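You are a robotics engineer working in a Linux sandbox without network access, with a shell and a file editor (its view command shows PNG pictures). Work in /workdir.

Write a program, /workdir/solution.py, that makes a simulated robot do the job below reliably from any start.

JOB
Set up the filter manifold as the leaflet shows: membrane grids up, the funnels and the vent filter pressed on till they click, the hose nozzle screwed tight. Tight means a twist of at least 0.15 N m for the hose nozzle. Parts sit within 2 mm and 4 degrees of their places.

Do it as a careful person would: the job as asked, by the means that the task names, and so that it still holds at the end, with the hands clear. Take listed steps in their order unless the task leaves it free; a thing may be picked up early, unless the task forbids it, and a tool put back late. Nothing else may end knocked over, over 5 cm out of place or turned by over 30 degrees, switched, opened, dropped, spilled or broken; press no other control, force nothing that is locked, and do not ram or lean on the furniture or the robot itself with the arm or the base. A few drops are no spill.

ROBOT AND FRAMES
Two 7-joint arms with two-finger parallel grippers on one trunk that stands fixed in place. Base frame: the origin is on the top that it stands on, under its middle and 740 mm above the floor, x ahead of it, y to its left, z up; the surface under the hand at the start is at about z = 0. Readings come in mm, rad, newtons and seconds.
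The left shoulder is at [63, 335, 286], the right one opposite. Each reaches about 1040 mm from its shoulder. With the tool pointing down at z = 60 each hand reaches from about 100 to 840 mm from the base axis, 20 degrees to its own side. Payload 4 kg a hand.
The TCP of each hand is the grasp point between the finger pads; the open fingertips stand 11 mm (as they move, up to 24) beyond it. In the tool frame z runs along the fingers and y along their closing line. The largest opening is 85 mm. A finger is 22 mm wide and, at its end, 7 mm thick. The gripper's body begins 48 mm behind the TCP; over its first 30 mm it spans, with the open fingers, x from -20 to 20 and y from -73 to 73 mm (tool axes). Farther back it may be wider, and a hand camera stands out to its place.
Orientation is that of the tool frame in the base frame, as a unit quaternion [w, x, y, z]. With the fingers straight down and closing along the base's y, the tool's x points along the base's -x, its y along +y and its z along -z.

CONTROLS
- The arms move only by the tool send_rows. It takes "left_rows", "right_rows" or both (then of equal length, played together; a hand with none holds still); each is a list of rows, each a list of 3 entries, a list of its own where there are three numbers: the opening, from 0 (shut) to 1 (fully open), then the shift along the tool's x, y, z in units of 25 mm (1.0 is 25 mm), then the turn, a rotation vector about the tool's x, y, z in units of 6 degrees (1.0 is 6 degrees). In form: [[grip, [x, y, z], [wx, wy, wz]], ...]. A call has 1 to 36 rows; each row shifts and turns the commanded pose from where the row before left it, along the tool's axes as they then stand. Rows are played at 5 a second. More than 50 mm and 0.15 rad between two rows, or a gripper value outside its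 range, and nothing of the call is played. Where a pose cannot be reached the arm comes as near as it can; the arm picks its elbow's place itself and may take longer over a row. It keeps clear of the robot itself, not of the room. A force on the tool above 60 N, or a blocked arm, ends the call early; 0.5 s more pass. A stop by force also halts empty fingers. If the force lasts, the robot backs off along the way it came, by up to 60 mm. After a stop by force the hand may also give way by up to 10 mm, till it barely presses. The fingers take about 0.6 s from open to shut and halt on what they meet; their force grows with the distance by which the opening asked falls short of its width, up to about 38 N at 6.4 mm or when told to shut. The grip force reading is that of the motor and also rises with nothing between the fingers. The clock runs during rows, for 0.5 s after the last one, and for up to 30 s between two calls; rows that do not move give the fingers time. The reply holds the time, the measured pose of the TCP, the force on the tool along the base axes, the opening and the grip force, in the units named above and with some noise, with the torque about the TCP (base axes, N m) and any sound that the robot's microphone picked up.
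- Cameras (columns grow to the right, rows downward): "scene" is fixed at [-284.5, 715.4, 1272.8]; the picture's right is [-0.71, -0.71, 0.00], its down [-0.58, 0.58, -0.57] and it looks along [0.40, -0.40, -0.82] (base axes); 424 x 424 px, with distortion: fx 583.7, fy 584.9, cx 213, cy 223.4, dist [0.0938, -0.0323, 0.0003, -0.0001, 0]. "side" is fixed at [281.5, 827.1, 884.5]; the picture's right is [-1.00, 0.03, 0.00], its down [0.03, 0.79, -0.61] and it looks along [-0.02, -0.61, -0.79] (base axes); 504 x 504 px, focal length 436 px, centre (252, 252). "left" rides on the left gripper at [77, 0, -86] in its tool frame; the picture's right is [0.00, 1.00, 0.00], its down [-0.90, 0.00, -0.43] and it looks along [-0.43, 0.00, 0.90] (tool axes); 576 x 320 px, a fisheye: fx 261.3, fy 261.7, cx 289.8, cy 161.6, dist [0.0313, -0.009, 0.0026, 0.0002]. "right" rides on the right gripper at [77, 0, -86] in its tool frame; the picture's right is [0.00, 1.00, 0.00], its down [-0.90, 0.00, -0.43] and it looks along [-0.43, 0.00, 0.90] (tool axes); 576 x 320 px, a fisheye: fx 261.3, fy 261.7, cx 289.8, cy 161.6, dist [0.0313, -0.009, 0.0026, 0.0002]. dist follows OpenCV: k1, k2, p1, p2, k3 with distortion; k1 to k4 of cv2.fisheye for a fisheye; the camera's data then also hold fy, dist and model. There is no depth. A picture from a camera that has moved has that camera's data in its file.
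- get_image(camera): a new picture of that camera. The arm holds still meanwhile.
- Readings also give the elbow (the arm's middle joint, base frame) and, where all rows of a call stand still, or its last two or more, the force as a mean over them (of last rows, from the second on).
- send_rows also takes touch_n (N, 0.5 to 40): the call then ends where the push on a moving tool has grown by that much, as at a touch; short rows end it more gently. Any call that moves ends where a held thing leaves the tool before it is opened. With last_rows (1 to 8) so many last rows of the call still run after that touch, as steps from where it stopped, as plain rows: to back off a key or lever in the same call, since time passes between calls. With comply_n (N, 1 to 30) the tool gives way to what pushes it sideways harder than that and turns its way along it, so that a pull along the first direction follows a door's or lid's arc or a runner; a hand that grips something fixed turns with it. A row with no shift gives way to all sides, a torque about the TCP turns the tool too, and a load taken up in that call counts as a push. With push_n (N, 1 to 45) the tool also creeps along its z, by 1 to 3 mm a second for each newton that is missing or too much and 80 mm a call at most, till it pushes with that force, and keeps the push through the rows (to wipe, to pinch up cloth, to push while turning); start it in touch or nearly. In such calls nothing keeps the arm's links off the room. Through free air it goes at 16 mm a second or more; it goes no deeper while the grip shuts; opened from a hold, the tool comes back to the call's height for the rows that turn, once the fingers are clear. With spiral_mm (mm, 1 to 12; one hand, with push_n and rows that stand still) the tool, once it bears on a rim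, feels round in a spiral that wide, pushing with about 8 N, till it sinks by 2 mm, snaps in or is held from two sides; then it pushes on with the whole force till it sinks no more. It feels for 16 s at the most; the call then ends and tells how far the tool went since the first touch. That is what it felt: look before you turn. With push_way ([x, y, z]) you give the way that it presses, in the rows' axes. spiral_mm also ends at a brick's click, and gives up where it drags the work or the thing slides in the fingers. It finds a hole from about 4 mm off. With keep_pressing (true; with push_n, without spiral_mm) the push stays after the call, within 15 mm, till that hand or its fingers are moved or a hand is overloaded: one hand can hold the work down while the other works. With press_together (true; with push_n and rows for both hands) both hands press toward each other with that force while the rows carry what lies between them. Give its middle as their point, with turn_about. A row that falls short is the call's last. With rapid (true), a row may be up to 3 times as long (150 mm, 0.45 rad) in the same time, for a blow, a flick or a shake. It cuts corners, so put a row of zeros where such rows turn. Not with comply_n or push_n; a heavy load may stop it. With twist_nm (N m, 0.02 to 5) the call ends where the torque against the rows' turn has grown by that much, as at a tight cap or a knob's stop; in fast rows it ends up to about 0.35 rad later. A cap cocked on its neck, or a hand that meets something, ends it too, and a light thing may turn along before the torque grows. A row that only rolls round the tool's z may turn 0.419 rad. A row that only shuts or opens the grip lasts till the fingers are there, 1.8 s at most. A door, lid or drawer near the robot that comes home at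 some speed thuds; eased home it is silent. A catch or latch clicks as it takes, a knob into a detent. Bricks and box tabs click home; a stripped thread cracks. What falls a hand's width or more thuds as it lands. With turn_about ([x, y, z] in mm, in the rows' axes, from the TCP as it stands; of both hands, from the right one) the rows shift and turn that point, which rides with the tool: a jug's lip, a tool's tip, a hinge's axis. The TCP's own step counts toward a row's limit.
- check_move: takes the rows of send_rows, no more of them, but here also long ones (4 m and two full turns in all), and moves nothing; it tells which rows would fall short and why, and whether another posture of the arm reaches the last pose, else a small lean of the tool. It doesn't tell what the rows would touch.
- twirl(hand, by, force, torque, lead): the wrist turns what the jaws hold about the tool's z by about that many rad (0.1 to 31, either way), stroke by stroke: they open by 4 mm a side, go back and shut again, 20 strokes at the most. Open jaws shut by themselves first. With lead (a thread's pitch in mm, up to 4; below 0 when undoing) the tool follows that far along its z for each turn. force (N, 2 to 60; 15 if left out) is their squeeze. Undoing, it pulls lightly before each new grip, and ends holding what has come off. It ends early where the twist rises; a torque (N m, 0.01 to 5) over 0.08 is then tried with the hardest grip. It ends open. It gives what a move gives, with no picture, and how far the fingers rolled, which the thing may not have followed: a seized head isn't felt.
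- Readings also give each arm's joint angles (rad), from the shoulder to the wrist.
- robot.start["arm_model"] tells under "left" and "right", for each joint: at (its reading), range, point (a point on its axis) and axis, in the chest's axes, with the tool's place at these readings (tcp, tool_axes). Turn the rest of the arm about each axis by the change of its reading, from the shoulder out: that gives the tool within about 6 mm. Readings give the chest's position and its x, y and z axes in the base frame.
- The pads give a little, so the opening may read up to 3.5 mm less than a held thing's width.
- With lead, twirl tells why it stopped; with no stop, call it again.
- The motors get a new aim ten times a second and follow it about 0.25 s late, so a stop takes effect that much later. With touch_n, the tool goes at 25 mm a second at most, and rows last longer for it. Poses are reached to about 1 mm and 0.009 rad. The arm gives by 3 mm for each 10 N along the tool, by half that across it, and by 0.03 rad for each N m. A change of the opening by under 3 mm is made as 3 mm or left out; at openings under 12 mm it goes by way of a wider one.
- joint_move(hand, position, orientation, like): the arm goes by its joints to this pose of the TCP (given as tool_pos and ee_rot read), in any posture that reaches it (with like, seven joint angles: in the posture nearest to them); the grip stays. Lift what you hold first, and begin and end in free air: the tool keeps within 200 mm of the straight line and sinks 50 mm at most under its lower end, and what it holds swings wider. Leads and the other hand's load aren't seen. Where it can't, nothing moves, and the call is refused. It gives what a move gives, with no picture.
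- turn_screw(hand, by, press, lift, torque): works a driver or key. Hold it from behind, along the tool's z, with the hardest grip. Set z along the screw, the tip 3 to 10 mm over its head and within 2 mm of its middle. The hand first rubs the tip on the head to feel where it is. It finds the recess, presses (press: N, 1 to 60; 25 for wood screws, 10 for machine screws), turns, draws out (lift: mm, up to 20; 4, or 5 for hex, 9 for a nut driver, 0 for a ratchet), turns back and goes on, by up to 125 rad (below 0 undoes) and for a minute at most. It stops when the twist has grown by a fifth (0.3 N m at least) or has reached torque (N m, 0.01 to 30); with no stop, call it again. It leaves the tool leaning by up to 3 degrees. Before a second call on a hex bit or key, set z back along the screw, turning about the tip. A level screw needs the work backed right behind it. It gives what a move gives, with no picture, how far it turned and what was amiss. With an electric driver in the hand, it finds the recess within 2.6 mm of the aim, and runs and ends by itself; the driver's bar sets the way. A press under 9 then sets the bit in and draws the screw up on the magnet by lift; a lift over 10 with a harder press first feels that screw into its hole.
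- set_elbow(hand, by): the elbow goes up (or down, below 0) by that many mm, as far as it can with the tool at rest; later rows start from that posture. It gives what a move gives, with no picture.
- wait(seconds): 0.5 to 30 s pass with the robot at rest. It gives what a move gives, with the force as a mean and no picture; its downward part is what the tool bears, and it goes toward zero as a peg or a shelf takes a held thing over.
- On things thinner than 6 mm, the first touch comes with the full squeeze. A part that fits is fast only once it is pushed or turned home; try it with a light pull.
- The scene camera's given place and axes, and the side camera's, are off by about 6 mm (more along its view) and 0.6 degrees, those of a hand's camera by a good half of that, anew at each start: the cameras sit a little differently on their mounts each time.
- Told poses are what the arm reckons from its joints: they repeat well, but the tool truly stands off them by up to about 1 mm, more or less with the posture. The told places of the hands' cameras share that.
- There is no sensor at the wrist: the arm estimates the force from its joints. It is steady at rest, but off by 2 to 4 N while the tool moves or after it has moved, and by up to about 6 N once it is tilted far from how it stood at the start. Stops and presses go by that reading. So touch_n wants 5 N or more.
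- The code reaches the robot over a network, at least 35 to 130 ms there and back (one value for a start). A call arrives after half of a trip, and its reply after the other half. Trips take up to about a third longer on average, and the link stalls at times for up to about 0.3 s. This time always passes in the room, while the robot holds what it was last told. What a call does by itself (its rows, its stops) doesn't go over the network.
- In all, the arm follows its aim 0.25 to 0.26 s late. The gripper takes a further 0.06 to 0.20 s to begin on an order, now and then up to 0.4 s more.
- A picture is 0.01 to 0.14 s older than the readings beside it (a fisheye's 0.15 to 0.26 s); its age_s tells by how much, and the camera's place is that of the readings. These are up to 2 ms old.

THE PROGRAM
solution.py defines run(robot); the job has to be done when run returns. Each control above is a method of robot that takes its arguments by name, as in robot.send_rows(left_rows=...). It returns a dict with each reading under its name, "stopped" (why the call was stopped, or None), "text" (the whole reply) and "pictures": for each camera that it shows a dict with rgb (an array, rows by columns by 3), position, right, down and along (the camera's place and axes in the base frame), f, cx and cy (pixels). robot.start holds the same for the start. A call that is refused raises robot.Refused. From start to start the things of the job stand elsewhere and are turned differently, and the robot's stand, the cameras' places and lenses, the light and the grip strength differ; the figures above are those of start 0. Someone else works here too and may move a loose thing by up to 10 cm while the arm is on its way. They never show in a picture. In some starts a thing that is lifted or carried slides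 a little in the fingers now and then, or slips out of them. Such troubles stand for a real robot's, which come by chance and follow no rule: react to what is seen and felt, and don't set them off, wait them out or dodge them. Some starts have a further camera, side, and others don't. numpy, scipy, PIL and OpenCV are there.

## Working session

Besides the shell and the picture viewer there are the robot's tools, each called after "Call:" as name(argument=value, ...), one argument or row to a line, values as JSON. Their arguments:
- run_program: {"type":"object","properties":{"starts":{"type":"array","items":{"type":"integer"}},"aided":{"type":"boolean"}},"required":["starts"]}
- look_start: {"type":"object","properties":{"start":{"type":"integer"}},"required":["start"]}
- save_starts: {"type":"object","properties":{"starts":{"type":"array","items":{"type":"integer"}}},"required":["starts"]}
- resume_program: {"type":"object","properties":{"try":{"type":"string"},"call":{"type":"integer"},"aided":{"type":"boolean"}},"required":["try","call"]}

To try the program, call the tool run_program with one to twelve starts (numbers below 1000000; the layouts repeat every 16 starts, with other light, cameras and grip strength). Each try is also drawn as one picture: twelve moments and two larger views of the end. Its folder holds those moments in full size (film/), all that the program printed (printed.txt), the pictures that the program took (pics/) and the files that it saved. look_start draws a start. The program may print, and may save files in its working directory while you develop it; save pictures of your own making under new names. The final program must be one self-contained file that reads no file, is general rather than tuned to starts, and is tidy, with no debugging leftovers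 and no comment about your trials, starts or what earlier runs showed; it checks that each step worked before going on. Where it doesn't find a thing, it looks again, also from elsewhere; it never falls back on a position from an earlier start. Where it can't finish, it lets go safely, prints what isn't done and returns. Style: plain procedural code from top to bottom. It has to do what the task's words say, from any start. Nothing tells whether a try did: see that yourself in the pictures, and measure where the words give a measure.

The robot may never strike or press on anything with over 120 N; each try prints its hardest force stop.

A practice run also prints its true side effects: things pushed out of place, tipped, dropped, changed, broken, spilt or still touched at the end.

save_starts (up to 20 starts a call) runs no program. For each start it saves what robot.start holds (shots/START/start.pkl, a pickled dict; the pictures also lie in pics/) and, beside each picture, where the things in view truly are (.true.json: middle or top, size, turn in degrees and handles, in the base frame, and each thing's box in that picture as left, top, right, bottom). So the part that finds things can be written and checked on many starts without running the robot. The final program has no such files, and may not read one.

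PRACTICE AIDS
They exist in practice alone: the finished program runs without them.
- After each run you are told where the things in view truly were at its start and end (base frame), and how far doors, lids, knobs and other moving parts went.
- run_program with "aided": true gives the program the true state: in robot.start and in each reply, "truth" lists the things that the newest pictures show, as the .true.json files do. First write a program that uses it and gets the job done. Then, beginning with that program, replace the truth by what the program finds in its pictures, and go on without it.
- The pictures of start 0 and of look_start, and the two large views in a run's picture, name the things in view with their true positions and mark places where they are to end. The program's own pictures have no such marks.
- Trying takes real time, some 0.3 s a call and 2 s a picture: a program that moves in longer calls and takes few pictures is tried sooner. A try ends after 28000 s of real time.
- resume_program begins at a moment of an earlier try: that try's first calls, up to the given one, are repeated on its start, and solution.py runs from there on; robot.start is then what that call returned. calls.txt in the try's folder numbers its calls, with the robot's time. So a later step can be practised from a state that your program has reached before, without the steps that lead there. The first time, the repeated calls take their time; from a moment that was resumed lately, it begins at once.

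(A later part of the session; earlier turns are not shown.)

```bash
cd /workdir/dev; cat hook.py common.py vt.py t9.py t6.py t_survey2.py; ls ../runs/009_start16 ../runs/007_start8; cat ../runs/007_start8/printed.txt | head -120
```

```text
# ---- development harness ----
import pickle as _pickle, time as _time, traceback as _tb, types as _types
_LOG = []
def _wrap(robot):
    proxy = _types.SimpleNamespace(start=robot.start, Refused=robot.Refused)
    def make(name):
        def call(**k):
            r = getattr(robot, name)(**k)
            who = [f.name + ':' + str(f.lineno) for f in _tb.extract_stack()[:-1] if f.filename == __file__]
            _LOG.append((name, k, r, who))
            return r
        return call
    for n in ('send_rows', 'get_image', 'check_move', 'twirl', 'joint_move', 'set_elbow', 'wait'):
        setattr(proxy, n, make(n))
    return proxy
_run = run
def run(robot):
    t = _time.process_time()
    _LOG.clear(); _LOG.append(('start', {}, robot.start, []))
    try:
        _run(_wrap(robot))
    finally:
        _pickle.dump(_LOG, open('log.pkl', 'wb'))
        print('calls', len(_LOG), 'pics', sum(l[0] == 'get_image' for l in _LOG), 'cpu', round(_time.process_time() - t))
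import json,pickle,glob,os,numpy as np,cv2
def load(s): return pickle.load(open(f'/workdir/shots/{s}/start.pkl','rb'))
def truth(s):
    out={}
    for f in glob.glob(f'/workdir/shots/{s}/pics/*.true.json'):
        for t in json.load(open(f))['things']:
            out[(t['name'],tuple(t['centre']))]=t
    return sorted(out.values(),key=lambda t:(t['name'],t['centre']))
def save(name,rgb): cv2.imwrite('/workdir/v/'+name,np.ascontiguousarray(rgb[...,::-1]))
def sheet(run,names,out='a.png',box=(110,320,170,410),z=2,cols=4,flip=True):
    ims=[]
    for n in names:
        d=f'/workdir/runs/{run}/' if '/' not in n else '/workdir/runs/'
        im=pickle.load(open(d+n+'.pkl','rb'))[0]['rgb'][box[0]:box[1],box[2]:box[3]]
        im=np.ascontiguousarray(cv2.resize(im[::-1,::-1] if flip else im,None,fx=z,fy=z,interpolation=cv2.INTER_CUBIC))
        cv2.putText(im,n,(5,15),0,.5,(255,255,0)); ims.append(im)
    while len(ims)%cols: ims.append(ims[0]*0)
    save(out,np.vstack([np.hstack(ims[i:i+cols]) for i in range(0,len(ims),cols)]))
def log(run):
    return pickle.load(open(glob.glob(f'/workdir/runs/{int(run):03d}_*/log.pkl')[0],'rb'))
def pics(run):
    return [(i,list(l[2]['pictures'].values())[0],l) for i,l in enumerate(log(run)) if l[0]=='get_image']
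def tile(ims,out='a.png',cols=3,z=1,names=None,box=None,flip=True):
    o=[]
    for i,im in enumerate(ims):
        if box: im=im[box[0]:box[1],box[2]:box[3]]
        if im.ndim==2: im=np.stack([im]*3,-1)
        im=np.ascontiguousarray(cv2.resize(np.clip(im[::-1,::-1] if flip else im,0,255).astype(np.uint8),None,fx=z,fy=z,interpolation=cv2.INTER_CUBIC))
        cv2.putText(im,str(names[i] if names else i),(3,13),0,.45,(255,255,0)); o.append(im)
    while len(o)%cols: o.append(o[0]*0)
    save(out,np.vstack([np.hstack(o[i:i+cols]) for i in range(0,len(o),cols)]))
def slog(s,run=None):
    return pickle.load(open(sorted(glob.glob(f'/workdir/runs/{"*" if run is None else "%03d"%run}_start{s}/log.pkl'))[-1],'rb'))
import sys,types,time
from common import *
M=types.ModuleType('m')
for f in ('a_head','b_motion','c_vision','d_find','e_plan','f_job'):
    if os.path.exists(f'/workdir/dev/{f}.py'): exec(compile(open(f'/workdir/dev/{f}.py').read(),f,'exec'),M.__dict__)
globals().update({k:v for k,v in M.__dict__.items() if not k.startswith('__')})
np.set_printoptions(precision=2,suppress=True,linewidth=200)
job.mount={h:np.zeros(6) for h in HANDS}
NAME={'rubber bung':'bung','membrane disc':'membrane','filter funnel':'funnel','filter base':'filter base','vent filter':'vent filter','hose nozzle':'hose nozzle'}
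def mkview(L,i):
    l=L[i]; h=l[1]['camera']; r=next(x[2] for x in L[i::-1] if h+'_tool_pos' in x[2])
    v=view_of(l[2]['pictures'][h],h,pose_of(np.array(r[h+'_tool_pos'],float),Rotation.from_quat(np.roll(r[h+'_ee_rot'],-1)).as_matrix()),r[h+'_grip_width'])
    v.truth=l[2].get('truth'); v.raw=l[2]['pictures'][h]['rgb']; v.i=i; return v
def views_of(L): return [mkview(L,i) for i,l in enumerate(L) if l[0]=='get_image']
def draw(v,items,z=3,half=None,mask=True):
    im=v.raw.astype(np.float32)
    if mask: im=im*np.where(v.free,1,.7)[...,None]+np.where(v.free,0,40)[...,None]*[1,0,1]
    im=np.ascontiguousarray(cv2.resize(im,None,fx=z,fy=z,interpolation=cv2.INTER_CUBIC).clip(0,255).astype(np.uint8))
    for k,f,a in items:
        p,n=edges_of(v,k,f,a); uv=(project(v,f+p)+.5)*z-.5
        for q in uv: cv2.circle(im,tuple(int(c) for c in np.rint(q)),1,(0,255,0),-1)
    if half:
        c=np.rint(uv.mean(0)).astype(int) if len(items)==1 else np.rint((project(v,items[0][1])+.5)*z).astype(int); im=np.pad(im,((half,half),(half,half),(0,0))); c=np.clip(c,0,[576*z,320*z]); im=im[c[1]:c[1]+2*half,c[0]:c[0]+2*half]
    return im
from vt import *
STAND={'filter base':26,'membrane':22,'vent filter':18}
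for s in map(int,sys.argv[1:]):
    T=truth(s); m=[t for t in T if 'manif' in t['name']][0]; job.manifold=np.array([*m['centre'][:2],m['yaw']+180])
    V=[l[2]['truth'] for l in slog(s+16,9 if s<8 else 10) if l[0]=='get_image']; lt=[t for v in V for t in v if t['name']=='leaflet'][0]
    job.leaflet=np.array([*(np.array(lt['centre'])-96.5*heading(lt['yaw']+90))[:2],lt['yaw']+90])
    job.things=[Record(kind=NAME[t['name']],foot=np.array([*t['centre'][:2],PARTS[NAME[t['name']]].stands]),axis=UP,port=None) for t in T if t['name'] in NAME]
    job.stands=[np.array([*t.foot[:2],STAND[t.kind]]) for t in job.things if t.kind in STAND]; job.refused=[]
    job.things+=[Record(kind=k,foot=port_place(o),axis=UP,port=o) for o,k in PORTS.items()]
    out=[]; t0=time.time()
    for k in PARTS:
        for o,pk in PORTS.items():
            if k in STACKS[pk]:
                sup=[t for t in job.things if t.port==o][-1]; parts=[t for t in job.things if t.kind==k and t.port is None]
                p=plan_fitting(parts,sup)
                if p is None: out.append(k[:3]+':NONE'); continue
                out.append(f'{k[:3]}:{p.hand[0]}{p.grip[4]:.0f}/{p.cost:.0f}')
                job.things=[t for t in job.things if t is not p.part]+[Record(kind=k,foot=np.append(sup.foot[:2],PARTS[k].seat),axis=UP,port=o)]
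    print(s,*out,round(time.time()-t0))
from vt import *
CAL=pickle.load(open('cal.pkl','rb'))
STAND={'hose nozzle':0,'vent filter':5,'bung':0,'filter base':5,'membrane':22,'funnel':0}
for s in map(int,sys.argv[1:]):
    job.mount,job.manifold=CAL[s]; t0=time.time()
    V=views_of(slog(s,9 if s<24 else 10)); T=truth(s%16)
    S=V[:6]+[v for v in V[6:] if abs(v.pose[2]-165)<4]
    lf=find_leaflet(V[:6]); lt=[t for v in V for t in v.truth if t['name']=='leaflet']
    print(s,lf, lt and lf-[*(np.array(lt[0]['centre'])-96.5*heading(lt[0]['yaw']+90))[:2],lt[0]['yaw']+90],end=' ')
    for k,z in STAND.items():
        tr=np.array([t['centre'][:2] for t in T if NAME.get(t['name'])==k])
        P=coloured_patches(S,k,z+middle_of(k)); F=find_all(S,k,[(UP,z)],P,3)
        d=[np.linalg.norm(tr-f.foot[:2],axis=1).min() for f in F]
        good=[f.score for f,e in zip(F,d) if e<5]; bad=[f for f,e in zip(F,d) if e>=5]
        print(f"| {k[:3]} {len(P)} {'' if len(good)==len(tr) else 'MISS'} {min(good+[1]):.2f}/{bad[0].score if bad else 0:.2f}",bad[0].foot[:2].astype(int) if bad and bad[0].score>min(good+[1])-.15 else '',end='')
    print(round(time.time()-t0))
import numpy as np
from types import SimpleNamespace
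from scipy.spatial.transform import Rotation

COLUMN = {'left': np.array([60., 330.]), 'right': np.array([60., -330.])}
SIDE = {'left': 1, 'right': -1}
OTHER = {'left': 'right', 'right': 'left'}
FLIP = np.diag([1., -1., -1.])
job = SimpleNamespace()

def wrap(angle):
    return (angle + 180) % 360 - 180
def axes_of(pose):
    return Rotation.from_euler('ZYX', np.asarray(pose)[..., 3:] * [1, -1, 1], degrees=True).as_matrix() @ FLIP
def pose_of(place, axes):
    return np.concatenate([place, Rotation.from_matrix(axes @ FLIP).as_euler('ZYX', degrees=True) * [1, -1, 1]])
def reading(hand, name):
    return np.array(job.reply[f'{hand}_{name}'], float)
def tool_pose(hand):
    return pose_of(reading(hand, 'tool_pos'), Rotation.from_quat(np.roll(reading(hand, 'ee_rot'), -1)).as_matrix())
def bearing(hand, place):
    offset = place[..., :2] - COLUMN[hand]
    return np.degrees(np.arctan2(offset[..., 1], offset[..., 0]))
def rows_along(hand, poses):
    axes = axes_of(poses)
    shifts = np.einsum('nij,ni->nj', axes[:-1], np.diff(poses[:, :3], axis=0)) / 25
    turns = Rotation.from_matrix(axes[:-1].transpose(0, 2, 1) @ axes[1:]).as_rotvec(degrees=True) / 6
    return [[job.opening[hand] / 85, s.tolist(), t.tolist()] for s, t in zip(shifts, turns)]
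def send(hand, rows, **options):
    for first in range(0, len(rows), 36):
        job.reply = job.robot.send_rows(**{f'{hand}_rows': rows[first:first + 36]}, **options)
        if job.reply['stopped']:
            break
    return job.reply['stopped']
def spaced(poses, step):
    change = np.diff(poses, axis=0)
    effort = np.maximum(np.linalg.norm(change[:, :3], axis=1) / step, np.linalg.norm(change[:, 3:], axis=1) / 7) + 1e-9
    total = np.concatenate([[0], np.cumsum(effort)])
    marks = np.linspace(0, total[-1], int(total[-1]) + 2)
    return np.stack([np.interp(marks, total, column) for column in poses.T], 1)
def still(hand, count=1):
    return [[job.opening[hand] / 85, [0, 0, 0], [0, 0, 0]]] * count
def crossing(hand, start, goal):
    goal = np.array(goal, float)
    joints = np.degrees(reading(hand, 'joint angles'))
    wound = -SIDE[hand] * (joints[4] + joints[6])
    wound += wrap(start[3] - bearing(hand, start) - wound)
    goal[3] = start[3] + wrap(goal[3] - bearing(hand, goal)) - wound + bearing(hand, goal) - bearing(hand, start)
    poses = np.linspace(start, goal, 100)
    for centre, radius in ((COLUMN[hand], 210), (COLUMN[OTHER[hand]], 210), (np.zeros(2), 190)):
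        offset = poses[:, :2] - centre
        gap = np.linalg.norm(offset, axis=1)
        wanted = np.maximum(gap, np.minimum(radius, np.linspace(gap[0], gap[-1], 100)))
        poses[:, :2] = centre + offset * (wanted / gap)[:, None]
    return poses
def travel(hand, goal):
    start = tool_pose(hand)
    a = start.copy(); a[2] = max(a[2], 320)
    b = np.array(goal, float); b[2] = max(b[2], 320)
    c = crossing(hand, a, b)
    e = c[-1].copy(); e[2] = goal[2]
    send(hand, rows_along(hand, spaced(np.vstack([start, c, e]), 40)) + still(hand, 2))
    if np.abs(wrap(tool_pose(hand)-goal)).max()>3 or job.reply['stopped']: show(hand, 'go', goal)
def show(hand, tag, goal=None):
    r = job.reply
    extra = [l for l in r['text'].split('\n') if not l.startswith(('left_', 'right_', 'chest', 'time_s', 'stopped'))]
    p = tool_pose(hand)
    print(tag, hand[0], p.round(), '' if goal is None else wrap(p - goal).round(1), np.degrees(reading(hand, 'joint angles')).round(), reading(hand, 'elbow').round(), r['stopped'] or '', extra or '')
def elbow(hand):
    try:
        job.reply = job.robot.set_elbow(hand=hand, by=300); show(hand, 'elbow')
    except job.robot.Refused as e:
        print('refused', e)


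def run(robot):
    job.robot = robot; job.reply = robot.start; job.opening = {'left': 85, 'right': 85}
    T = robot.start['truth']
    def park(hand): travel(hand, [170, SIDE[hand] * 640, 330, SIDE[hand] * 70, 0, 0])
    travel('right', [260, -540, 320, 0, 5, 0])
    for hand, order in (('left', (110, 330, 540)), ('right', (540, 330, 110))):
        for y in order:
            travel(hand, [260 if y > 500 else 290, SIDE[hand] * y, 320, 0, 5, 0]); T = T + robot.get_image(camera=hand)['truth']
    m = [t for t in T if 'manifold' in t['name']][0]
    u = np.array([np.cos(np.radians(m['yaw'])), np.sin(np.radians(m['yaw']))])
    cups = np.array(m['centre'][:2]) + np.outer([-100, 0, 100], u)
    for hand in ('right', 'left'):
        c = cups[np.argmin(abs(np.linalg.norm(cups - COLUMN[hand], axis=1) - 400))]
        for f in (-135, -45, 45, 135):
            travel(hand, [*c, 165, bearing(hand, c) + f, 0, 0]); robot.get_image(camera=hand)
        seen = set()
        for t in T:
            c = np.array(t['centre'][:2])
            if t['name'].split()[-1] in {'left': ('bung', 'base', 'filter'), 'right': ('nozzle', 'disc', 'funnel')}[hand] and t['name'] not in seen and np.linalg.norm(c - COLUMN[hand]) > 230 and np.linalg.norm(c) > 200:
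                seen.add(t['name'])
                travel(hand, [*c, t['foot_top_z'][1] + 70, bearing(hand, c) + (90 if c[0] > 350 else 0) * np.sign(bearing(hand, c)), 0, 0]); robot.get_image(camera=hand)
        park(hand)
../runs/007_start8:
base_after.pkl
base_grip.pkl
base_held.pkl
base_hover.pkl
base_in.pkl
base_near.pkl
base_pre.pkl
bung_after.pkl
bung_grip.pkl
bung_held.pkl
bung_hover.pkl
bung_in.pkl
bung_near.pkl
bung_pre.pkl
calls.txt
film
film.png
fun_after.pkl
fun_grip.pkl
fun_held.pkl
fun_hover.pkl
fun_in.pkl
fun_near.pkl
fun_pre.pkl
mem_after.pkl
mem_grip.pkl
mem_held.pkl
mem_hover.pkl
mem_in.pkl
mem_near.pkl
mem_pre.pkl
pics
printed.txt
solution.py
vf_after.pkl
vf_grip.pkl
vf_held.pkl
vf_hover.pkl
vf_in.pkl
vf_near.pkl
vf_pre.pkl

../runs/009_start16:
calls.txt
film
film.png
log.pkl
pics
printed.txt
solution.py
fine3 l [249.4 578.4  45. ] err [0.1 0.1 0.1] [-0.17 -0.2   0.17] F [0.0, 0.6, 1.1] M [-0.13, -0.03, 0.13] w 54.3 0.0 t 194.6 [-0.8  0.6  0.2  2.1 -0.1  0.6  0.2]  
grip l [249.5 578.4  45.3]  F [0.2, 0.4, 0.8] M [-0.1, 0.01, 0.04] w 36.0 28.0 t 196.2 [-0.8  0.6  0.2  2.1 -0.1  0.6  0.2]  
lift l [249.1 578.2  84.8]  F [-0.5, 1.6, 0.2] M [-0.36, -0.18, 0.0] w 36.0 28.4 t 198.5 [-0.8  0.5  0.2  2.1 -0.1  0.7  0.2]  
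fine5 l [230.3 273.9 128.7] err [-0.5  0.5 -0.2] [-0.16  0.27  0.49] F [0.2, 1.0, 0.2] M [-0.14, 0.04, 0.05] w 37.5 28.9 t 212.0 [-0.1  0.2 -0.5  2.4  0.1  0.7 -0.1]  
      [-0.6  0.5 87.1] [-0.4  0.1  0.7] 37.5 
      [-0.1  0.3 85.3] [0.4 0.2 0.5] 37.5 
      [-0.3  0.4 84.3] [1.  0.  1.4] 37.5 
      [-0.2  0.3 82.5] [ 0.6 -0.3  1.2] 37.5 
      [-0.6 -0.1 81.2] [ 0.1 -0.5  1.2] 37.5 
      [-0.3 -0.  79.5] [-0.1 -0.1  0.6] 37.5 
      [-0.4 -0.1 78.3] [0.1 0.  0.4] 37.5 
      [ 0.2 -0.2 76.7] [0.9 0.2 1.6] 37.5 
      [ 0.2 -0.1 75.8] [1.3 0.8 2.5] 37.5 
      [ 0.6 -0.2 74. ] [2.1 0.8 1. ] 37.5 
      [ 0.5 -0.  72.4] [3.1 1.  1.6] 37.5 
      [ 0.4 -0.3 70.6] [3.6 0.1 1.6] 37.5 
      [ 0.4 -0.1 68.9] [3.4 0.5 1.9] 37.5 
      [ 0.4 -0.1 68.2] [2.9 0.6 2.2] 37.5 
      [ 0.6 -0.3 65.9] [1.6 0.3 1. ] 37.5 
      [ 0.7  0.3 64.5] [ 3.4 -1.   1.1] 37.5 
      [ 0.7  0.1 64.1] [2.8 0.7 6.2] 37.5 
      [ 0.7 -0.2 63.2] [3.3 2.  7.4] 37.5 ['heard: snap']
      [ 0.7 -0.2 63.1] [ 2.7  2.3 11.4] 37.5 
      [ 0.7 -0.2 63. ] [ 2.   2.  17.7] 37.5 
      [ 0.7 -0.3 62.9] [ 1.4  1.9 21. ] 37.5 
      [ 0.8 -0.1 62.7] [ 0.9  2.1 27.8] 37.5 
      [ 0.9 -0.2 62.4] [ 0.6  2.  29.8] 37.5 
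      [ 1.  -0.  60.9] [-0.1  1.8 30.2] 37.5 
      [ 0.9 -0.  59.7] [ 0.4  2.5 30.5] 37.5 
      [ 0.9 -0.  57.7] [-0.1  3.1 29.6] 37.2 
      [ 0.9 -0.2 56.2] [ 0.   2.2 29.3] 37.2 
      [ 1.2 -0.1 55. ] [ 0.3  2.2 29.4] 37.2 
      [ 0.8  0.1 52.9] [ 0.2  1.3 28.3] 37.2 
      [ 1.1  0.1 51.7] [-0.3  1.7 29.5] 37.2 
relax l [231.9 273.5  91.5]  F [2.3, 1.8, 0.1] M [-0.11, -0.16, 0.42] w 37.2 28.8 t 243.6 [-0.   0.3 -0.4  2.5  0.2  0.6 -0.3]  
grip l [230.5 273.2  91.4]  F [0.0, 1.3, 1.0] M [-0.15, 0.02, 0.24] w 47.7 0.1 t 244.6 [-0.   0.3 -0.4  2.5  0.2  0.6 -0.3]  
off l [230.7 273.7 141.7]  F [0.0, 0.4, 1.7] M [-0.15, -0.03, -0.08] w 47.7 0.1 t 247.2 [-0.1  0.2 -0.5  2.4  0.1  0.8 -0.1]  
    steel manifold [236.0, 109.0, 51.0] -87.0 0 [0.0, 102.0] {}
    vent filter [228.0, 274.0, 86.0] -164.0 0 [63.0, 108.0] {}
fine2 l [362.  477.8  40.6] err [ 0.  -0.2 -0.1] [-0.09 -0.13 -0.19] F [0.3, 0.8, 0.7] M [-0.21, -0.01, 0.05] w 50.7 0.1 t 256.7 [-0.5  0.6 -0.1  2.2  0.1  0.4  0. ]  
grip l [362.  478.   41.1]  F [0.3, 0.4, 2.2] M [-0.17, -0.03, 0.03] w 27.9 29.0 t 257.9 [-0.5  0.6 -0.1  2.2  0.1  0.4  0. ]  
lift l [361.8 477.9  81.1]  F [0.8, 1.8, 0.9] M [-0.23, 0.18, -0.14] w 27.9 29.3 t 260.2 [-0.5  0.5 -0.1  2.2  0.1  0.5  0. ]  
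fine0 l [237.  108.9 145.5] err [ 0.2  0.  -0.2] [-0.11 -0.11 -0.11] F [-0.3, 0.8, 1.1] M [-0.12, -0.05, 0.12] w 27.9 28.4 t 268.5 [ 0.3  0.3 -0.8  2.2  0.3  0.7 -1.2]  
      [  0.2   0.2 103.5] [0.3 0.2 0.5] 27.9 
      [  0.    0.4 101.2] [0.1 0.  0.1] 27.9 
      [  0.2   0.5 100.2] [0.2 0.3 0.3] 27.9 
      [ 0.4  0.4 98.7] [-0.2  0.   0.8] 27.9 
      [ 0.5  0.2 96.9] [0.  0.4 0.5] 27.9 
      [ 0.2  0.2 95.9] [-0.8  0.1  0.9] 27.9 
      [ 0.2  0.1 94.3] [-0.9  0.   0. ] 27.9 
      [ 0.3  0.  92.3] [ 0.1  0.2 -0.8] 27.9 
      [-0.1  0.1 91.4] [ 0.2  0.5 -0.2] 27.9 
      [ 0.3  0.  89.8] [ 0.  -0.1 -0.7] 27.9 
      [ 0.4 -0.4 88.2] [-0.6 -0.2  0.5] 27.9 
      [ 0.6 -0.2 87.2] [-0.5  0.   0.5] 27.9 
      [ 0.2 -0.2 86.4] [-0.8  0.5  3.8] 27.9 
      [ 0.2 -0.2 86.4] [-1.5  1.2  9.9] 28.5 
      [ 0.2 -0.2 86.4] [-2.1  1.9 13.1] 28.5 
      [ 0.2 -0.3 86.3] [-2.5  2.6 18.6] 28.5 
      [ 0.5 -0.2 85.7] [-2.5  2.9 19.2] 28.5 
      [ 0.6 -0.2 85.3] [-2.9  1.6 23. ] 28.8 
      [ 0.6 -0.2 85.3] [-3.2  2.4 27.4] 28.8 
relax l [237.4 108.7 126.1]  F [-1.1, 0.7, 5.0] M [0.04, -0.23, 0.19] w 28.5 28.9 t 289.4 [ 0.3  0.3 -0.7  2.3  0.4  0.6 -1.3]  
grip l [237.1 108.8 124.9]  F [0.4, 0.7, 2.0] M [-0.02, -0.02, 0.22] w 45.3 0.0 t 290.6 [ 0.3  0.3 -0.7  2.3  0.4  0.6 -1.3]  
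off l [237. 109. 175.]  F [-0.7, 1.2, 0.5] M [-0.31, -0.16, -0.01] w 45.3 0.1 t 293.2 [ 0.2  0.2 -0.8  2.2  0.2  0.8 -1.1]  
    rubber bung [296.0, 379.0, 15.0] -75.0 0 [0.0, 30.0] {}
    rubber bung [174.0, 358.0, 15.0] -91.0 0 [0.0, 30.0] {}
    rubber bung [237.0, 109.0, 101.0] -93.0 0 [86.0, 116.0] {}
fine1 l [362.  248.5  55.5] err [ 0.2  0.1 -0.4] [ 0.07 -0.25 -0.04] F [-0.6, 0.8, 2.1] M [0.0, -0.18, 0.08] w 64.5 0.1 t 305.2 [ 0.5  0.5  0.3  2.3 -0.3  0.4 -2.7]  
grip l [362.1 248.4  55.8]  F [-0.5, 1.5, 2.5] M [-0.15, -0.1, 0.06] w 48.0 28.8 t 306.9 [ 0.5  0.5  0.2  2.3 -0.3  0.4 -2.7]  
lift l [361.5 248.6  96.1]  F [-0.2, 0.8, 0.2] M [-0.11, -0.07, -0.07] w 48.0 28.3 t 309.1 [ 0.5  0.4  0.3  2.3 -0.2  0.5 -2.8]  
fine3 l [236.6 109.1 171.3] err [-0.2  0.2 -0.6] [-0.11  0.11  0.  ] F [-0.4, 1.7, 1.2] M [-0.36, -0.12, 0.05] w 48.0 28.7 t 322.3 [ 0.9  0.1  0.   2.2 -0.   0.8 -0.9]  
      [ -0.3   0.4 118.3] [-0.9 -0.4  0.2] 48.0 
      [ -0.2   0.6 116.2] [ 0.2 -0.4 -0.1] 48.0 
      [-1.000e-01  5.000e-01  1.146e+02] [-0.5 -1.3  0.4] 48.0 
      [  0.3   0.7 113.6] [0.3 1.  3.4] 48.0 
      [ -0.5   0.5 110.1] [ 0.7 -0.6 -0.1] 48.0 
      [ -0.4   0.2 108.6] [ 0.3 -0.9  0.2] 48.0 
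      [ -0.5   0.3 106.4] [ 0.3 -0.4 -0.3] 48.0 
      [-1.000e-01  4.000e-01  1.045e+02] [ 0.3 -0.5  0.2] 48.0 
      [ -0.2   0.3 102.7] [-0.2 -0.4 -0.9] 48.0 
      [ -0.4   0.8 100.3] [-0.8  0.  -0.2] 48.0 
      [-0.4  0.5 98.3] [ 0.6 -0.4 -0.1] 48.0 
      [-0.3  0.3 96.9] [ 0.  -0.3  0.2] 48.0 
      [ 0.   0.3 94.7] [ 0.9 -0.5 -0.2] 48.0 
      [-0.2  0.2 92.5] [ 0.5 -0.8 -0.9] 48.0 
      [-0.1  0.3 90.3] [ 0.9 -0.9 -0.4] 48.0 
      [-0.1  0.2 89.4] [ 1.2 -0.9  0.7] 48.0 
      [-0.1 -0.2 88.7] [ 0.6 -0.2  4.4] 48.0 
      [ 0.  -0.1 88.6] [-0.6 -0.8 10.8] 48.0 
      [ 0.1 -0.1 87.4] [-1.1  0.1 14.3] 48.0 
      [ 0.1 -0.3 87.1] [-1.5  0.1 18.1] 48.0 
      [ 0.2 -0.4 87. ] [-2.3  1.5 23.9] 48.0 
      [ 0.2 -0.4 86.9] [-2.6  2.2 26.7] 48.0 
relax l [237.1 108.4 137.8]  F [-0.5, 0.7, 9.4] M [-0.21, 0.02, 0.08] w 48.0 28.4 t 346.2 [ 0.9  0.2  0.1  2.3 -0.   0.7 -0.9]  
grip l [237.  108.6 137.8]  F [0.8, 1.2, 1.1] M [-0.21, 0.06, 0.05] w 58.5 0.0 t 347.9 [ 0.9  0.2  0.1  2.3 -0.   0.7 -0.9]  
off l [236.4 109.6 186.1]  F [-0.3, 0.7, 0.9] M [-0.07, -0.13, -0.07] w 58.5 0.1 t 350.5 [ 0.9  0.1  0.1  2.2 -0.   0.8 -0.9]  
    filter base [361.0, 379.0, 28.0] -90.0 0 [5.0, 51.0] {}
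    filter base [361.0, 314.0, 28.0] -89.0 0 [5.0, 51.0] {}
    filter base [236.0, 109.0, 111.0] 110.0 0 [88.0, 134.0] {}
move l [300.3 449.9 299.8] err [ 0.3 -0.1 -0.2] [ 0.05  0.25 -0.2 ] F [0.9, 0.4, 1.4] M [-0.07, -0.11, 0.1] w 58.5 0.1 t 355.2 [ 0.5 -0.2  0.9  2.   0.1  1.3 -0.2]  
fine0 r [ 422.9 -143.8   47.5] err [ 0.  -0.1  0.4] [-0.34 -0.06  0.04] F [-0.1, -1.0, 0.1] M [0.07, -0.09, 0.18] w 56.4 0.0 t 362.1 [ 0.7  0.6  0.3  2.  -0.3  0.6  0.2]  
grip r [ 422.9 -143.8   47.6]  F [0.0, -0.9, 0.1] M [0.06, -0.08, 0.19] w 39.9 29.0 t 363.3 [ 0.7  0.6  0.3  2.  -0.3  0.6  0.2]  
lift r [ 423.4 -144.4   87.4]  F [0.9, 0.2, -2.4] M [-0.2, 0.04, 0.0] w 39.9 29.2 t 365.5 [ 0.7  0.6  0.3  2.  -0.3  0.7  0.1]  
fine3 r [236.9 108.9 165.4] err [0.1 0.  0.3] [0.1  0.06 0.1 ] F [0.6, -2.1, -0.2] M [0.22, 0.01, 0.1] w 39.9 29.1 t 375.7 [ 1.3  0.5  0.1  1.6 -0.1  1.  -0.1]  
      [1.000e-01 1.000e-01 1.392e+02] [-0.2 -0.4  0.9] 39.9 
      [0.000e+00 1.000e-01 1.382e+02] [-0.2 -0.9  0.2] 39.9 
      [-1.00e-01  0.00e+00  1.37e+02] [-0.7 -0.3  0.6] 39.9 
      [1.000e-01 0.000e+00 1.358e+02] [-0.5  0.7  0.9] 39.9 
      [1.000e-01 2.000e-01 1.349e+02] [-1.1  1.3 -0.3] 39.9 
      [1.000e-01 2.000e-01 1.351e+02] [-1.1  1.4 -0.4] 39.9 
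      [  0.3   0.2 133.9] [-1.5  1.5 -0.8] 39.9 
      [  0.4   0.3 132.8] [-1.3  1.7 -0.5] 39.9 
      [1.000e-01 1.000e-01 1.314e+02] [-1.5  2.1 -0.2] 39.9 
      [0.000e+00 1.000e-01 1.315e+02] [-2.2  2.   2.8] 39.9 
      [0.000e+00 1.000e-01 1.314e+02] [-2.4  1.5  4.8] 39.9 
      [  0.    0.2 131.4] [-2.6  0.8  6.6] 39.9 
relax r [236.8 109.1 156.6]  F [-1.6, -0.1, 2.9] M [0.02, -0.14, 0.04] w 39.9 28.8 t 388.4 [ 1.3  0.5  0.1  1.6 -0.1  1.  -0.1]  
grip r [236.7 109.3 155.4]  F [-1.1, 0.7, 0.1] M [-0.05, -0.1, 0.17] w 50.4 0.1 t 389.3 [ 1.3  0.5  0.1  1.6 -0.1  1.  -0.1]  
off r [237.2 109.4 205.7]  F [-0.1, -0.1, -1.0] M [-0.09, -0.06, -0.04] w 50.4 0.0 t 391.9 [ 1.3  0.5  0.1  1.6 -0.1  1.1 -0.1]  
```

View /workdir/start0/pics/000_side.png

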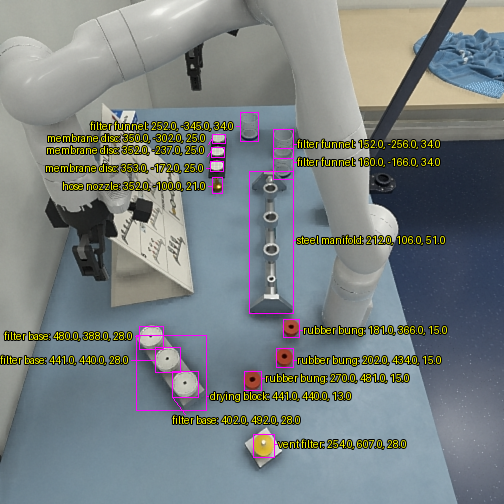

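```bash
cd /workdir/runs; tail -n +121 007_start8/printed.txt | cut -c1-200; echo ------; cut -c1-260 005_start8/printed.txt | tail -60; cat 006_start8/printed.txt | cut -c1-300 | tail -30
```

```text
    membrane disc [237.0, 110.0, 134.0] -30.0 0 [131.0, 137.0] {}
    membrane disc [445.0, -204.0, 25.0] -70.0 0 [22.0, 28.0] {}
    membrane disc [467.0, -266.0, 25.0] -70.0 0 [22.0, 28.0] {}
fine4 r [ 276.  -248.2   62. ] err [ 0.   0.2 -0. ] [-0.11  0.2   0.26] F [-1.0, -0.1, -2.0] M [0.1, -0.15, 0.14] w 73.5 0.1 t 402.3 [ 0.5  0.4  0.2  2.5 -0.3  0.3  1. ]  
grip r [ 276.1 -248.2   62.1]  F [-0.5, 0.3, -1.7] M [0.05, -0.06, 0.18] w 56.4 28.9 t 403.9 [ 0.5  0.4  0.2  2.5 -0.3  0.3  1. ]  
lift r [ 275.6 -248.5  101.9]  F [0.3, 0.3, -1.2] M [-0.15, 0.17, 0.19] w 56.4 28.3 t 406.2 [ 0.6  0.2  0.3  2.5 -0.2  0.5  0.9]  
fine1 r [236.9 108.7 202. ] err [ 0.1 -0.2 -0. ] [0.1  0.06 0.1 ] F [0.0, 1.6, -0.1] M [-0.36, 0.12, 0.3] w 56.4 28.8 t 414.8 [ 1.2  0.5 -0.   1.6  0.   1.1 -0.1]  
      [0.000e+00 1.000e-01 1.387e+02] [ 0.6 -0.4 -1.1] 56.4 
      [-1.000e-01  1.000e-01  1.372e+02] [ 1.5  0.  -0.3] 56.4 
      [ 1.000e-01 -1.000e-01  1.354e+02] [ 1.5  0.4 -0.7] 56.4 
      [ 1.000e-01 -2.000e-01  1.343e+02] [ 1.3 -0.6  0.1] 56.4 
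      [1.000e-01 1.000e-01 1.326e+02] [ 1.1 -0.8  0.4] 56.4 
      [1.000e-01 0.000e+00 1.316e+02] [-0.3 -0.3  0.1] 56.4 
      [  0.    0.4 129.9] [-0.3 -1.1  0.4] 56.4 
      [  0.3   0.3 128.5] [-0.5 -0.6 -0.4] 56.4 
      [  0.3   0.4 128.4] [-0.7 -1.3  3.4] 56.4 
      [  0.4   0.6 128.3] [-0.9 -1.8  5.2] 56.4 
      [  0.4   0.4 128.3] [-1.1 -0.6  6.4] 56.4 
      [  0.4   0.5 128.2] [-1.8 -2.1  9.9] 56.4 
      [  0.4   0.5 128.2] [-1.9 -2.4 11.8] 56.4 
      [  0.4   0.6 128.1] [-2.4 -3.4 15.5] 56.4 
      [  0.5   0.8 128. ] [-2.3 -3.6 17.1] 56.4 
      [  0.4   1.3 127. ] [-2.5 -4.6 19.3] 56.4 ['heard: snap']
      [  0.6   1.6 127. ] [-2.7 -5.2 21.1] 56.4 
      [  0.6   1.8 126.6] [-2.  -5.7 24.2] 56.4 
      [  0.9   2.5 126.3] [-2.  -5.9 25.8] 56.4 
      [  1.2   2.7 125.6] [-2.  -5.  26.4] 56.4 
      [  1.5   3.4 124.1] [-0.9 -4.6 27.3] 56.4 
      [  1.    3.3 123.2] [-1.  -4.5 26.9] 56.4 
      [  1.4   2.9 119. ] [-0.7 -4.5 22.3] 56.1 
      [  1.2   2.8 118.9] [ 0.3 -4.5 23.8] 56.1 
      [  1.3   3.1 118.7] [-1.2 -5.4 27.4] 56.1 
      [  1.3   3.5 118. ] [-0.1 -5.7 28.2] 56.1 
      [  1.4   3.4 115.2] [-1.2 -5.  26.8] 56.1 
      [  1.3   3.5 115.1] [-1.6 -5.4 28.6] 56.1 
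      [  1.2   3.5 113.5] [-1.3 -4.3 29.1] 56.1 
      [  1.4   3.7 112.3] [-2.1 -4.7 29.8] 56.1 
relax r [238.1 112.4 174.3]  F [-0.6, 1.4, 13.4] M [0.37, -0.29, 0.09] w 56.1 27.4 t 446.3 [ 1.2  0.5  0.   1.6  0.   1.  -0.1]  
grip r [238.1 112.1 174.3]  F [-1.2, -1.1, 0.6] M [0.22, -0.16, 0.05] w 66.9 0.1 t 447.9 [ 1.2  0.5  0.   1.6  0.   1.  -0.1]  
off r [237.2 110.4 216.4]  F [-1.0, 0.0, -2.0] M [-0.19, -0.04, 0.05] w 66.9 0.0 t 450.5 [ 1.2  0.5 -0.   1.5  0.   1.1 -0.1]  
    rubber bung [296.0, 379.0, 15.0] -75.0 0 [0.0, 30.0] {}
    rubber bung [174.0, 358.0, 15.0] -91.0 0 [0.0, 30.0] {}
    rubber bung [236.0, 110.0, 101.0] -90.0 0 [86.0, 116.0] {}
    filter base [361.0, 379.0, 28.0] -90.0 0 [5.0, 51.0] {}
    filter base [361.0, 314.0, 28.0] -89.0 0 [5.0, 51.0] {}
    filter base [236.0, 110.0, 111.0] 109.0 0 [88.0, 134.0] {}
    membrane disc [236.0, 110.0, 134.0] -31.0 0 [131.0, 137.0] {}
    membrane disc [445.0, -204.0, 25.0] -70.0 0 [22.0, 28.0] {}
    membrane disc [467.0, -266.0, 25.0] -70.0 0 [22.0, 28.0] {}
    filter funnel [227.0, -154.0, 34.0] -84.0 0 [0.0, 68.0] {}
    filter funnel [236.0, 110.0, 161.0] -61.0 0 [127.0, 195.0] {}
    filter funnel [191.0, -335.0, 34.0] -100.0 0 [0.0, 68.0] {}
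------
move l [299.1 480.  301.6] err [-0.9  0.   1.6] [-0.09  0.07  0.39] F [0.3, 0.0, 1.3] M [0.06, -0.11, 0.06] w 85.2 0.0 t 9.6 [-0.5 -0.   0.   1.9  0.   1.3 -1.2]  
fine3 r [362.7 -69.2  27.2] err [-0.2 -0.1  0.2] [ 0.17 -0.3   0.16] F [0.9, -0.9, 0.0] M [0.13, 0.1, 0.13] w 50.1 0.0 t 20.6 [ 0.7  0.7 -0.   2.   0.   0.5  0.3]  
grip r [362.6 -69.2  27.1]  F [0.6, -0.7, 0.2] M [0.12, 0.08, 0.1] w 27.6 29.2 t 22.1 [ 0.7  0.7 -0.   2.   0.   0.5  0.3]  
lift r [362.9 -69.3  66.9]  F [-0.1, 0.3, -2.5] M [-0.11, -0.11, -0.04] w 27.6 29.0 t 24.3 [ 0.7  0.6 -0.   2.   0.   0.6  0.3]  
move r [243.8 -55.8 230.5] err [-0.4 -0.1  0.5] [-0.32  0.35  0.05] F [1.4, 0.0, -0.4] M [-0.02, 0.09, 0.04] w 27.6 29.1 t 28.3 [ 0.8  0.2 -0.2  2.   0.   1.  -0. ]  
fine2 r [244.  -55.8 139.8] err [-0.2 -0.1 -0.2] [ 0.16 -0.05 -0.05] F [-0.3, 0.6, -1.2] M [-0.09, 0.04, -0.13] w 27.6 28.6 t 31.6 [ 0.9  0.3 -0.1  2.1  0.   0.7 -0. ]  
fine5 r [244.  -54.9 110. ] err [-0.2  0.8  0. ] [-0.26 -0.01  0.46] F [1.2, 0.3, -0.3] M [-0.21, 0.24, -0.06] w 27.6 28.1 t 37.5 [ 0.9  0.4 -0.1  2.2  0.1  0.6 -0.1]  
down r [243.6 -55.6 100.6]  F [-0.9, -0.7, -0.4] M [-0.06, -0.01, 0.09] w 27.3 29.4 t 42.2 [ 0.9  0.4 -0.1  2.2  0.1  0.6 -0.1] stopped in row 20 (right hand): the force on the tool changed by as much as was asked; the commanded pose now lies on the row's line
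    steel manifold [236.0, 109.0, 51.0] -87.0 0 [0.0, 102.0] {}
    hose nozzle [244.0, -55.0, 94.0] -67.0 0 [73.0, 115.0] {}
twirl r [244.5 -54.6  99.7]  F [0.1, 0.3, 0.6] M [-0.04, 0.03, 0.18] w 41.7 0.1 t 51.4 [ 1.5  0.5  0.7  2.2 -0.5  0.6 -2.6]  ['fingers rolled: 3.142', 'strokes: 2']
    hose nozzle [244.0, -55.0, 94.0] 113.0 0 [73.0, 115.0] {}
twirl r [243.8 -56.3  98.9]  F [2.2, -0.9, -0.7] M [0.0, 0.33, -0.03] w 41.7 0.0 t 69.9 [ 1.5  0.4  0.7  2.2 -0.5  0.6 -2.6]  ['fingers rolled: 3.142', 'strokes: 2']
    hose nozzle [244.0, -55.0, 93.0] -67.0 0 [72.0, 114.0] {}
twirl r [244.9 -54.1  98.1]  F [-0.9, 0.8, 1.3] M [-0.07, -0.23, -0.09] w 41.7 0.0 t 88.0 [ 1.5  0.5  0.7  2.2 -0.5  0.6 -2.6]  ['fingers rolled: 3.142', 'strokes: 2']
    hose nozzle [244.0, -55.0, 92.0] 114.0 0 [71.0, 113.0] {}
twirl r [243.6 -55.9  97.3]  F [0.1, 0.1, -1.8] M [-0.11, -0.04, 0.0] w 41.7 0.0 t 106.3 [ 1.5  0.5  0.6  2.2 -0.5  0.6 -2.6]  ['fingers rolled: 3.142', 'strokes: 2']
    hose nozzle [244.0, -55.0, 91.0] -65.0 0 [70.0, 112.0] {}
twirl r [244.7 -54.3  96.7]  F [0.4, 0.3, -0.7] M [-0.07, -0.02, -0.08] w 41.7 0.2 t 124.5 [ 1.5  0.5  0.6  2.2 -0.5  0.6 -2.6]  ['fingers rolled: 3.142', 'strokes: 2']
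    hose nozzle [244.0, -55.0, 90.0] 115.0 0 [69.0, 111.0] {}
twirl r [244.1 -55.2  96.3]  F [0.4, -1.0, -0.5] M [0.1, 0.14, 0.07] w 41.7 0.1 t 168.4 [ 1.   0.4  0.   2.2 -0.   0.6 -0.9] it turns too hard, or the strokes slip, at about 0.36 N m ['fingers rolled: 4.102', 'strokes: 5', 'stopped: it turns too hard, or the strokes slip, at about 0.36 N m']
    steel manifold [236.0, 109.0, 51.0] -87.0 0 [0.0, 102.0] {}
    hose nozzle [244.0, -55.0, 89.0] -64.0 0 [68.0, 110.0] {}
twirl r [244.4 -55.2  96.3]  F [-0.1, 1.3, -1.1] M [-0.16, 0.01, 0.05] w 41.7 0.2 t 180.1 [ 1.   0.4  0.   2.2 -0.1  0.6 -1. ] the twist at the wrist rose to the torque asked for ['fingers rolled: 0.035', 'strokes: 2', 'stopped: the twist at the wrist rose to the torque asked for']
    steel manifold [236.0, 109.0, 51.0] -87.0 0 [0.0, 102.0] {}
    hose nozzle [244.0, -55.0, 89.0] -67.0 0 [68.0, 110.0] {}
move r [ 300.7 -400.3  299.5] err [ 0.7 -0.3 -0.5] [-0.07  0.25  0.3 ] F [1.4, -0.5, -1.6] M [0.15, 0.14, -0.11] w 41.7 0.1 t 185.3 [ 0.5 -0.2  0.7  2.   0.1  1.3 -0.2]  
fine1 l [247.5 575.7  45.7] err [ 0.2 -0.2 -0.3] [-0.26  0.01 -0.1 ] F [-0.4, 0.4, 1.9] M [-0.02, -0.13, 0.24] w 60.3 0.0 t 192.8 [-0.8  0.5  0.1  2.3 -0.2  0.3  0.3]  
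grip l [247.5 575.8  45.6]  F [-0.7, 0.6, 0.8] M [-0.09, -0.11, 0.14] w 35.7 28.2 t 194.5 [-0.8  0.5  0.1  2.3 -0.2  0.3  0.3]  
lift l [247.7 575.7  86. ]  F [-0.1, 0.7, 0.2] M [-0.06, 0.03, -0.09] w 35.7 27.9 t 196.8 [-0.8  0.4  0.2  2.3 -0.2  0.5  0.2]  
move l [299.9 449.6 229.2] err [-0.1 -0.4 -0.8] [ 0.19 -0.43 -0.19] F [-0.6, 1.1, 0.9] M [-0.18, 0.06, -0.03] w 35.7 27.9 t 201.0 [-0.4  0.   0.   2.1 -0.   1.   0.1]  
move l [228.  274.8 231. ] err [0.2 0.3 1. ] [-0.28  0.45  0.06] F [1.1, 0.6, 1.8] M [-0.02, 0.26, -0.02] w 35.7 28.1 t 203.2 [-0.1 -0.1 -0.3  2.2 -0.   1.1  0.1]  
fine0 l [227.8 274.6 164.8] err [ 0.   0.1 -0.2] [0.   0.05 0.06] F [0.2, 1.1, 0.3] M [-0.11, 0.09, 0.17] w 35.7 28.1 t 204.7 [-0.1  0.  -0.4  2.4  0.   0.8  0. ]  
fine5 l [228.1 274.8 131.9] err [ 0.3  0.3 -0.1] [-0.04 -0.05 -0.41] F [0.1, 1.0, 0.6] M [-0.17, -0.03, 0.08] w 37.5 28.5 t 210.6 [-0.   0.1 -0.4  2.5  0.1  0.7 -0.1]  
down l [229.2 273.5 117.9]  F [0.3, 1.0, 2.2] M [-0.05, 0.07, 0.17] w 37.5 28.7 t 219.0 [-0.   0.2 -0.4  2.5  0.1  0.6 -0.1] stopped in row 4 (left hand): the force on the tool changed by as much as was asked; the commanded pose now lies on the row's line, as far along as the tool got ["stopped in r
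    steel manifold [236.0, 109.0, 51.0] -87.0 0 [0.0, 102.0] {}
    vent filter [228.0, 274.0, 100.0] -164.0 6 [75.0, 125.0] {}
down l [229.4 273.5 117.7]  F [0.4, 1.1, 4.0] M [-0.07, 0.09, 0.17] w 37.5 28.8 t 220.3 [-0.   0.2 -0.4  2.5  0.1  0.6 -0.1]  
down l [231.4 273.1 115.7]  F [3.2, 1.0, 4.1] M [-0.18, 0.1, 0.18] w 37.5 28.6 t 221.4 [-0.   0.2 -0.4  2.5  0.1  0.6 -0.1]  
down l [231.6 273.2 113.9]  F [4.1, 0.5, 1.7] M [-0.17, 0.01, 0.28] w 37.5 29.4 t 222.6 [-0.   0.2 -0.4  2.5  0.1  0.6 -0.1]  
down l [231.5 273.  112.6]  F [3.8, 0.6, 1.9] M [-0.15, 0.0, 0.28] w 37.5 28.9 t 223.8 [-0.   0.2 -0.4  2.5  0.1  0.6 -0.1]  
down l [231.6 273.2 111.3]  F [3.9, 0.7, 1.8] M [-0.13, 0.02, 0.24] w 37.5 29.0 t 224.9 [-0.   0.2 -0.4  2.5  0.1  0.6 -0.1]  
down l [231.5 273.1 109.8]  F [4.4, 0.4, 2.1] M [-0.1, -0.02, 0.28] w 37.5 29.3 t 226.1 [-0.   0.2 -0.4  2.5  0.1  0.6 -0.1]  
down l [231.6 273.1 107.9]  F [4.1, -0.2, 1.9] M [-0.19, -0.09, 0.27] w 37.5 28.6 t 227.3 [ 0.   0.2 -0.4  2.5  0.1  0.5 -0.1]  
down l [231.3 272.8 106.2]  F [4.6, 1.3, 2.1] M [-0.21, -0.23, 0.28] w 37.5 29.6 t 228.5 [ 0.   0.2 -0.4  2.5  0.1  0.5 -0.1]  
    steel manifold [236.0, 109.0, 51.0] -87.0 0 [0.0, 102.0] {}
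    vent filter [230.0, 273.0, 89.0] -164.0 5 [64.0, 113.0] {}
```

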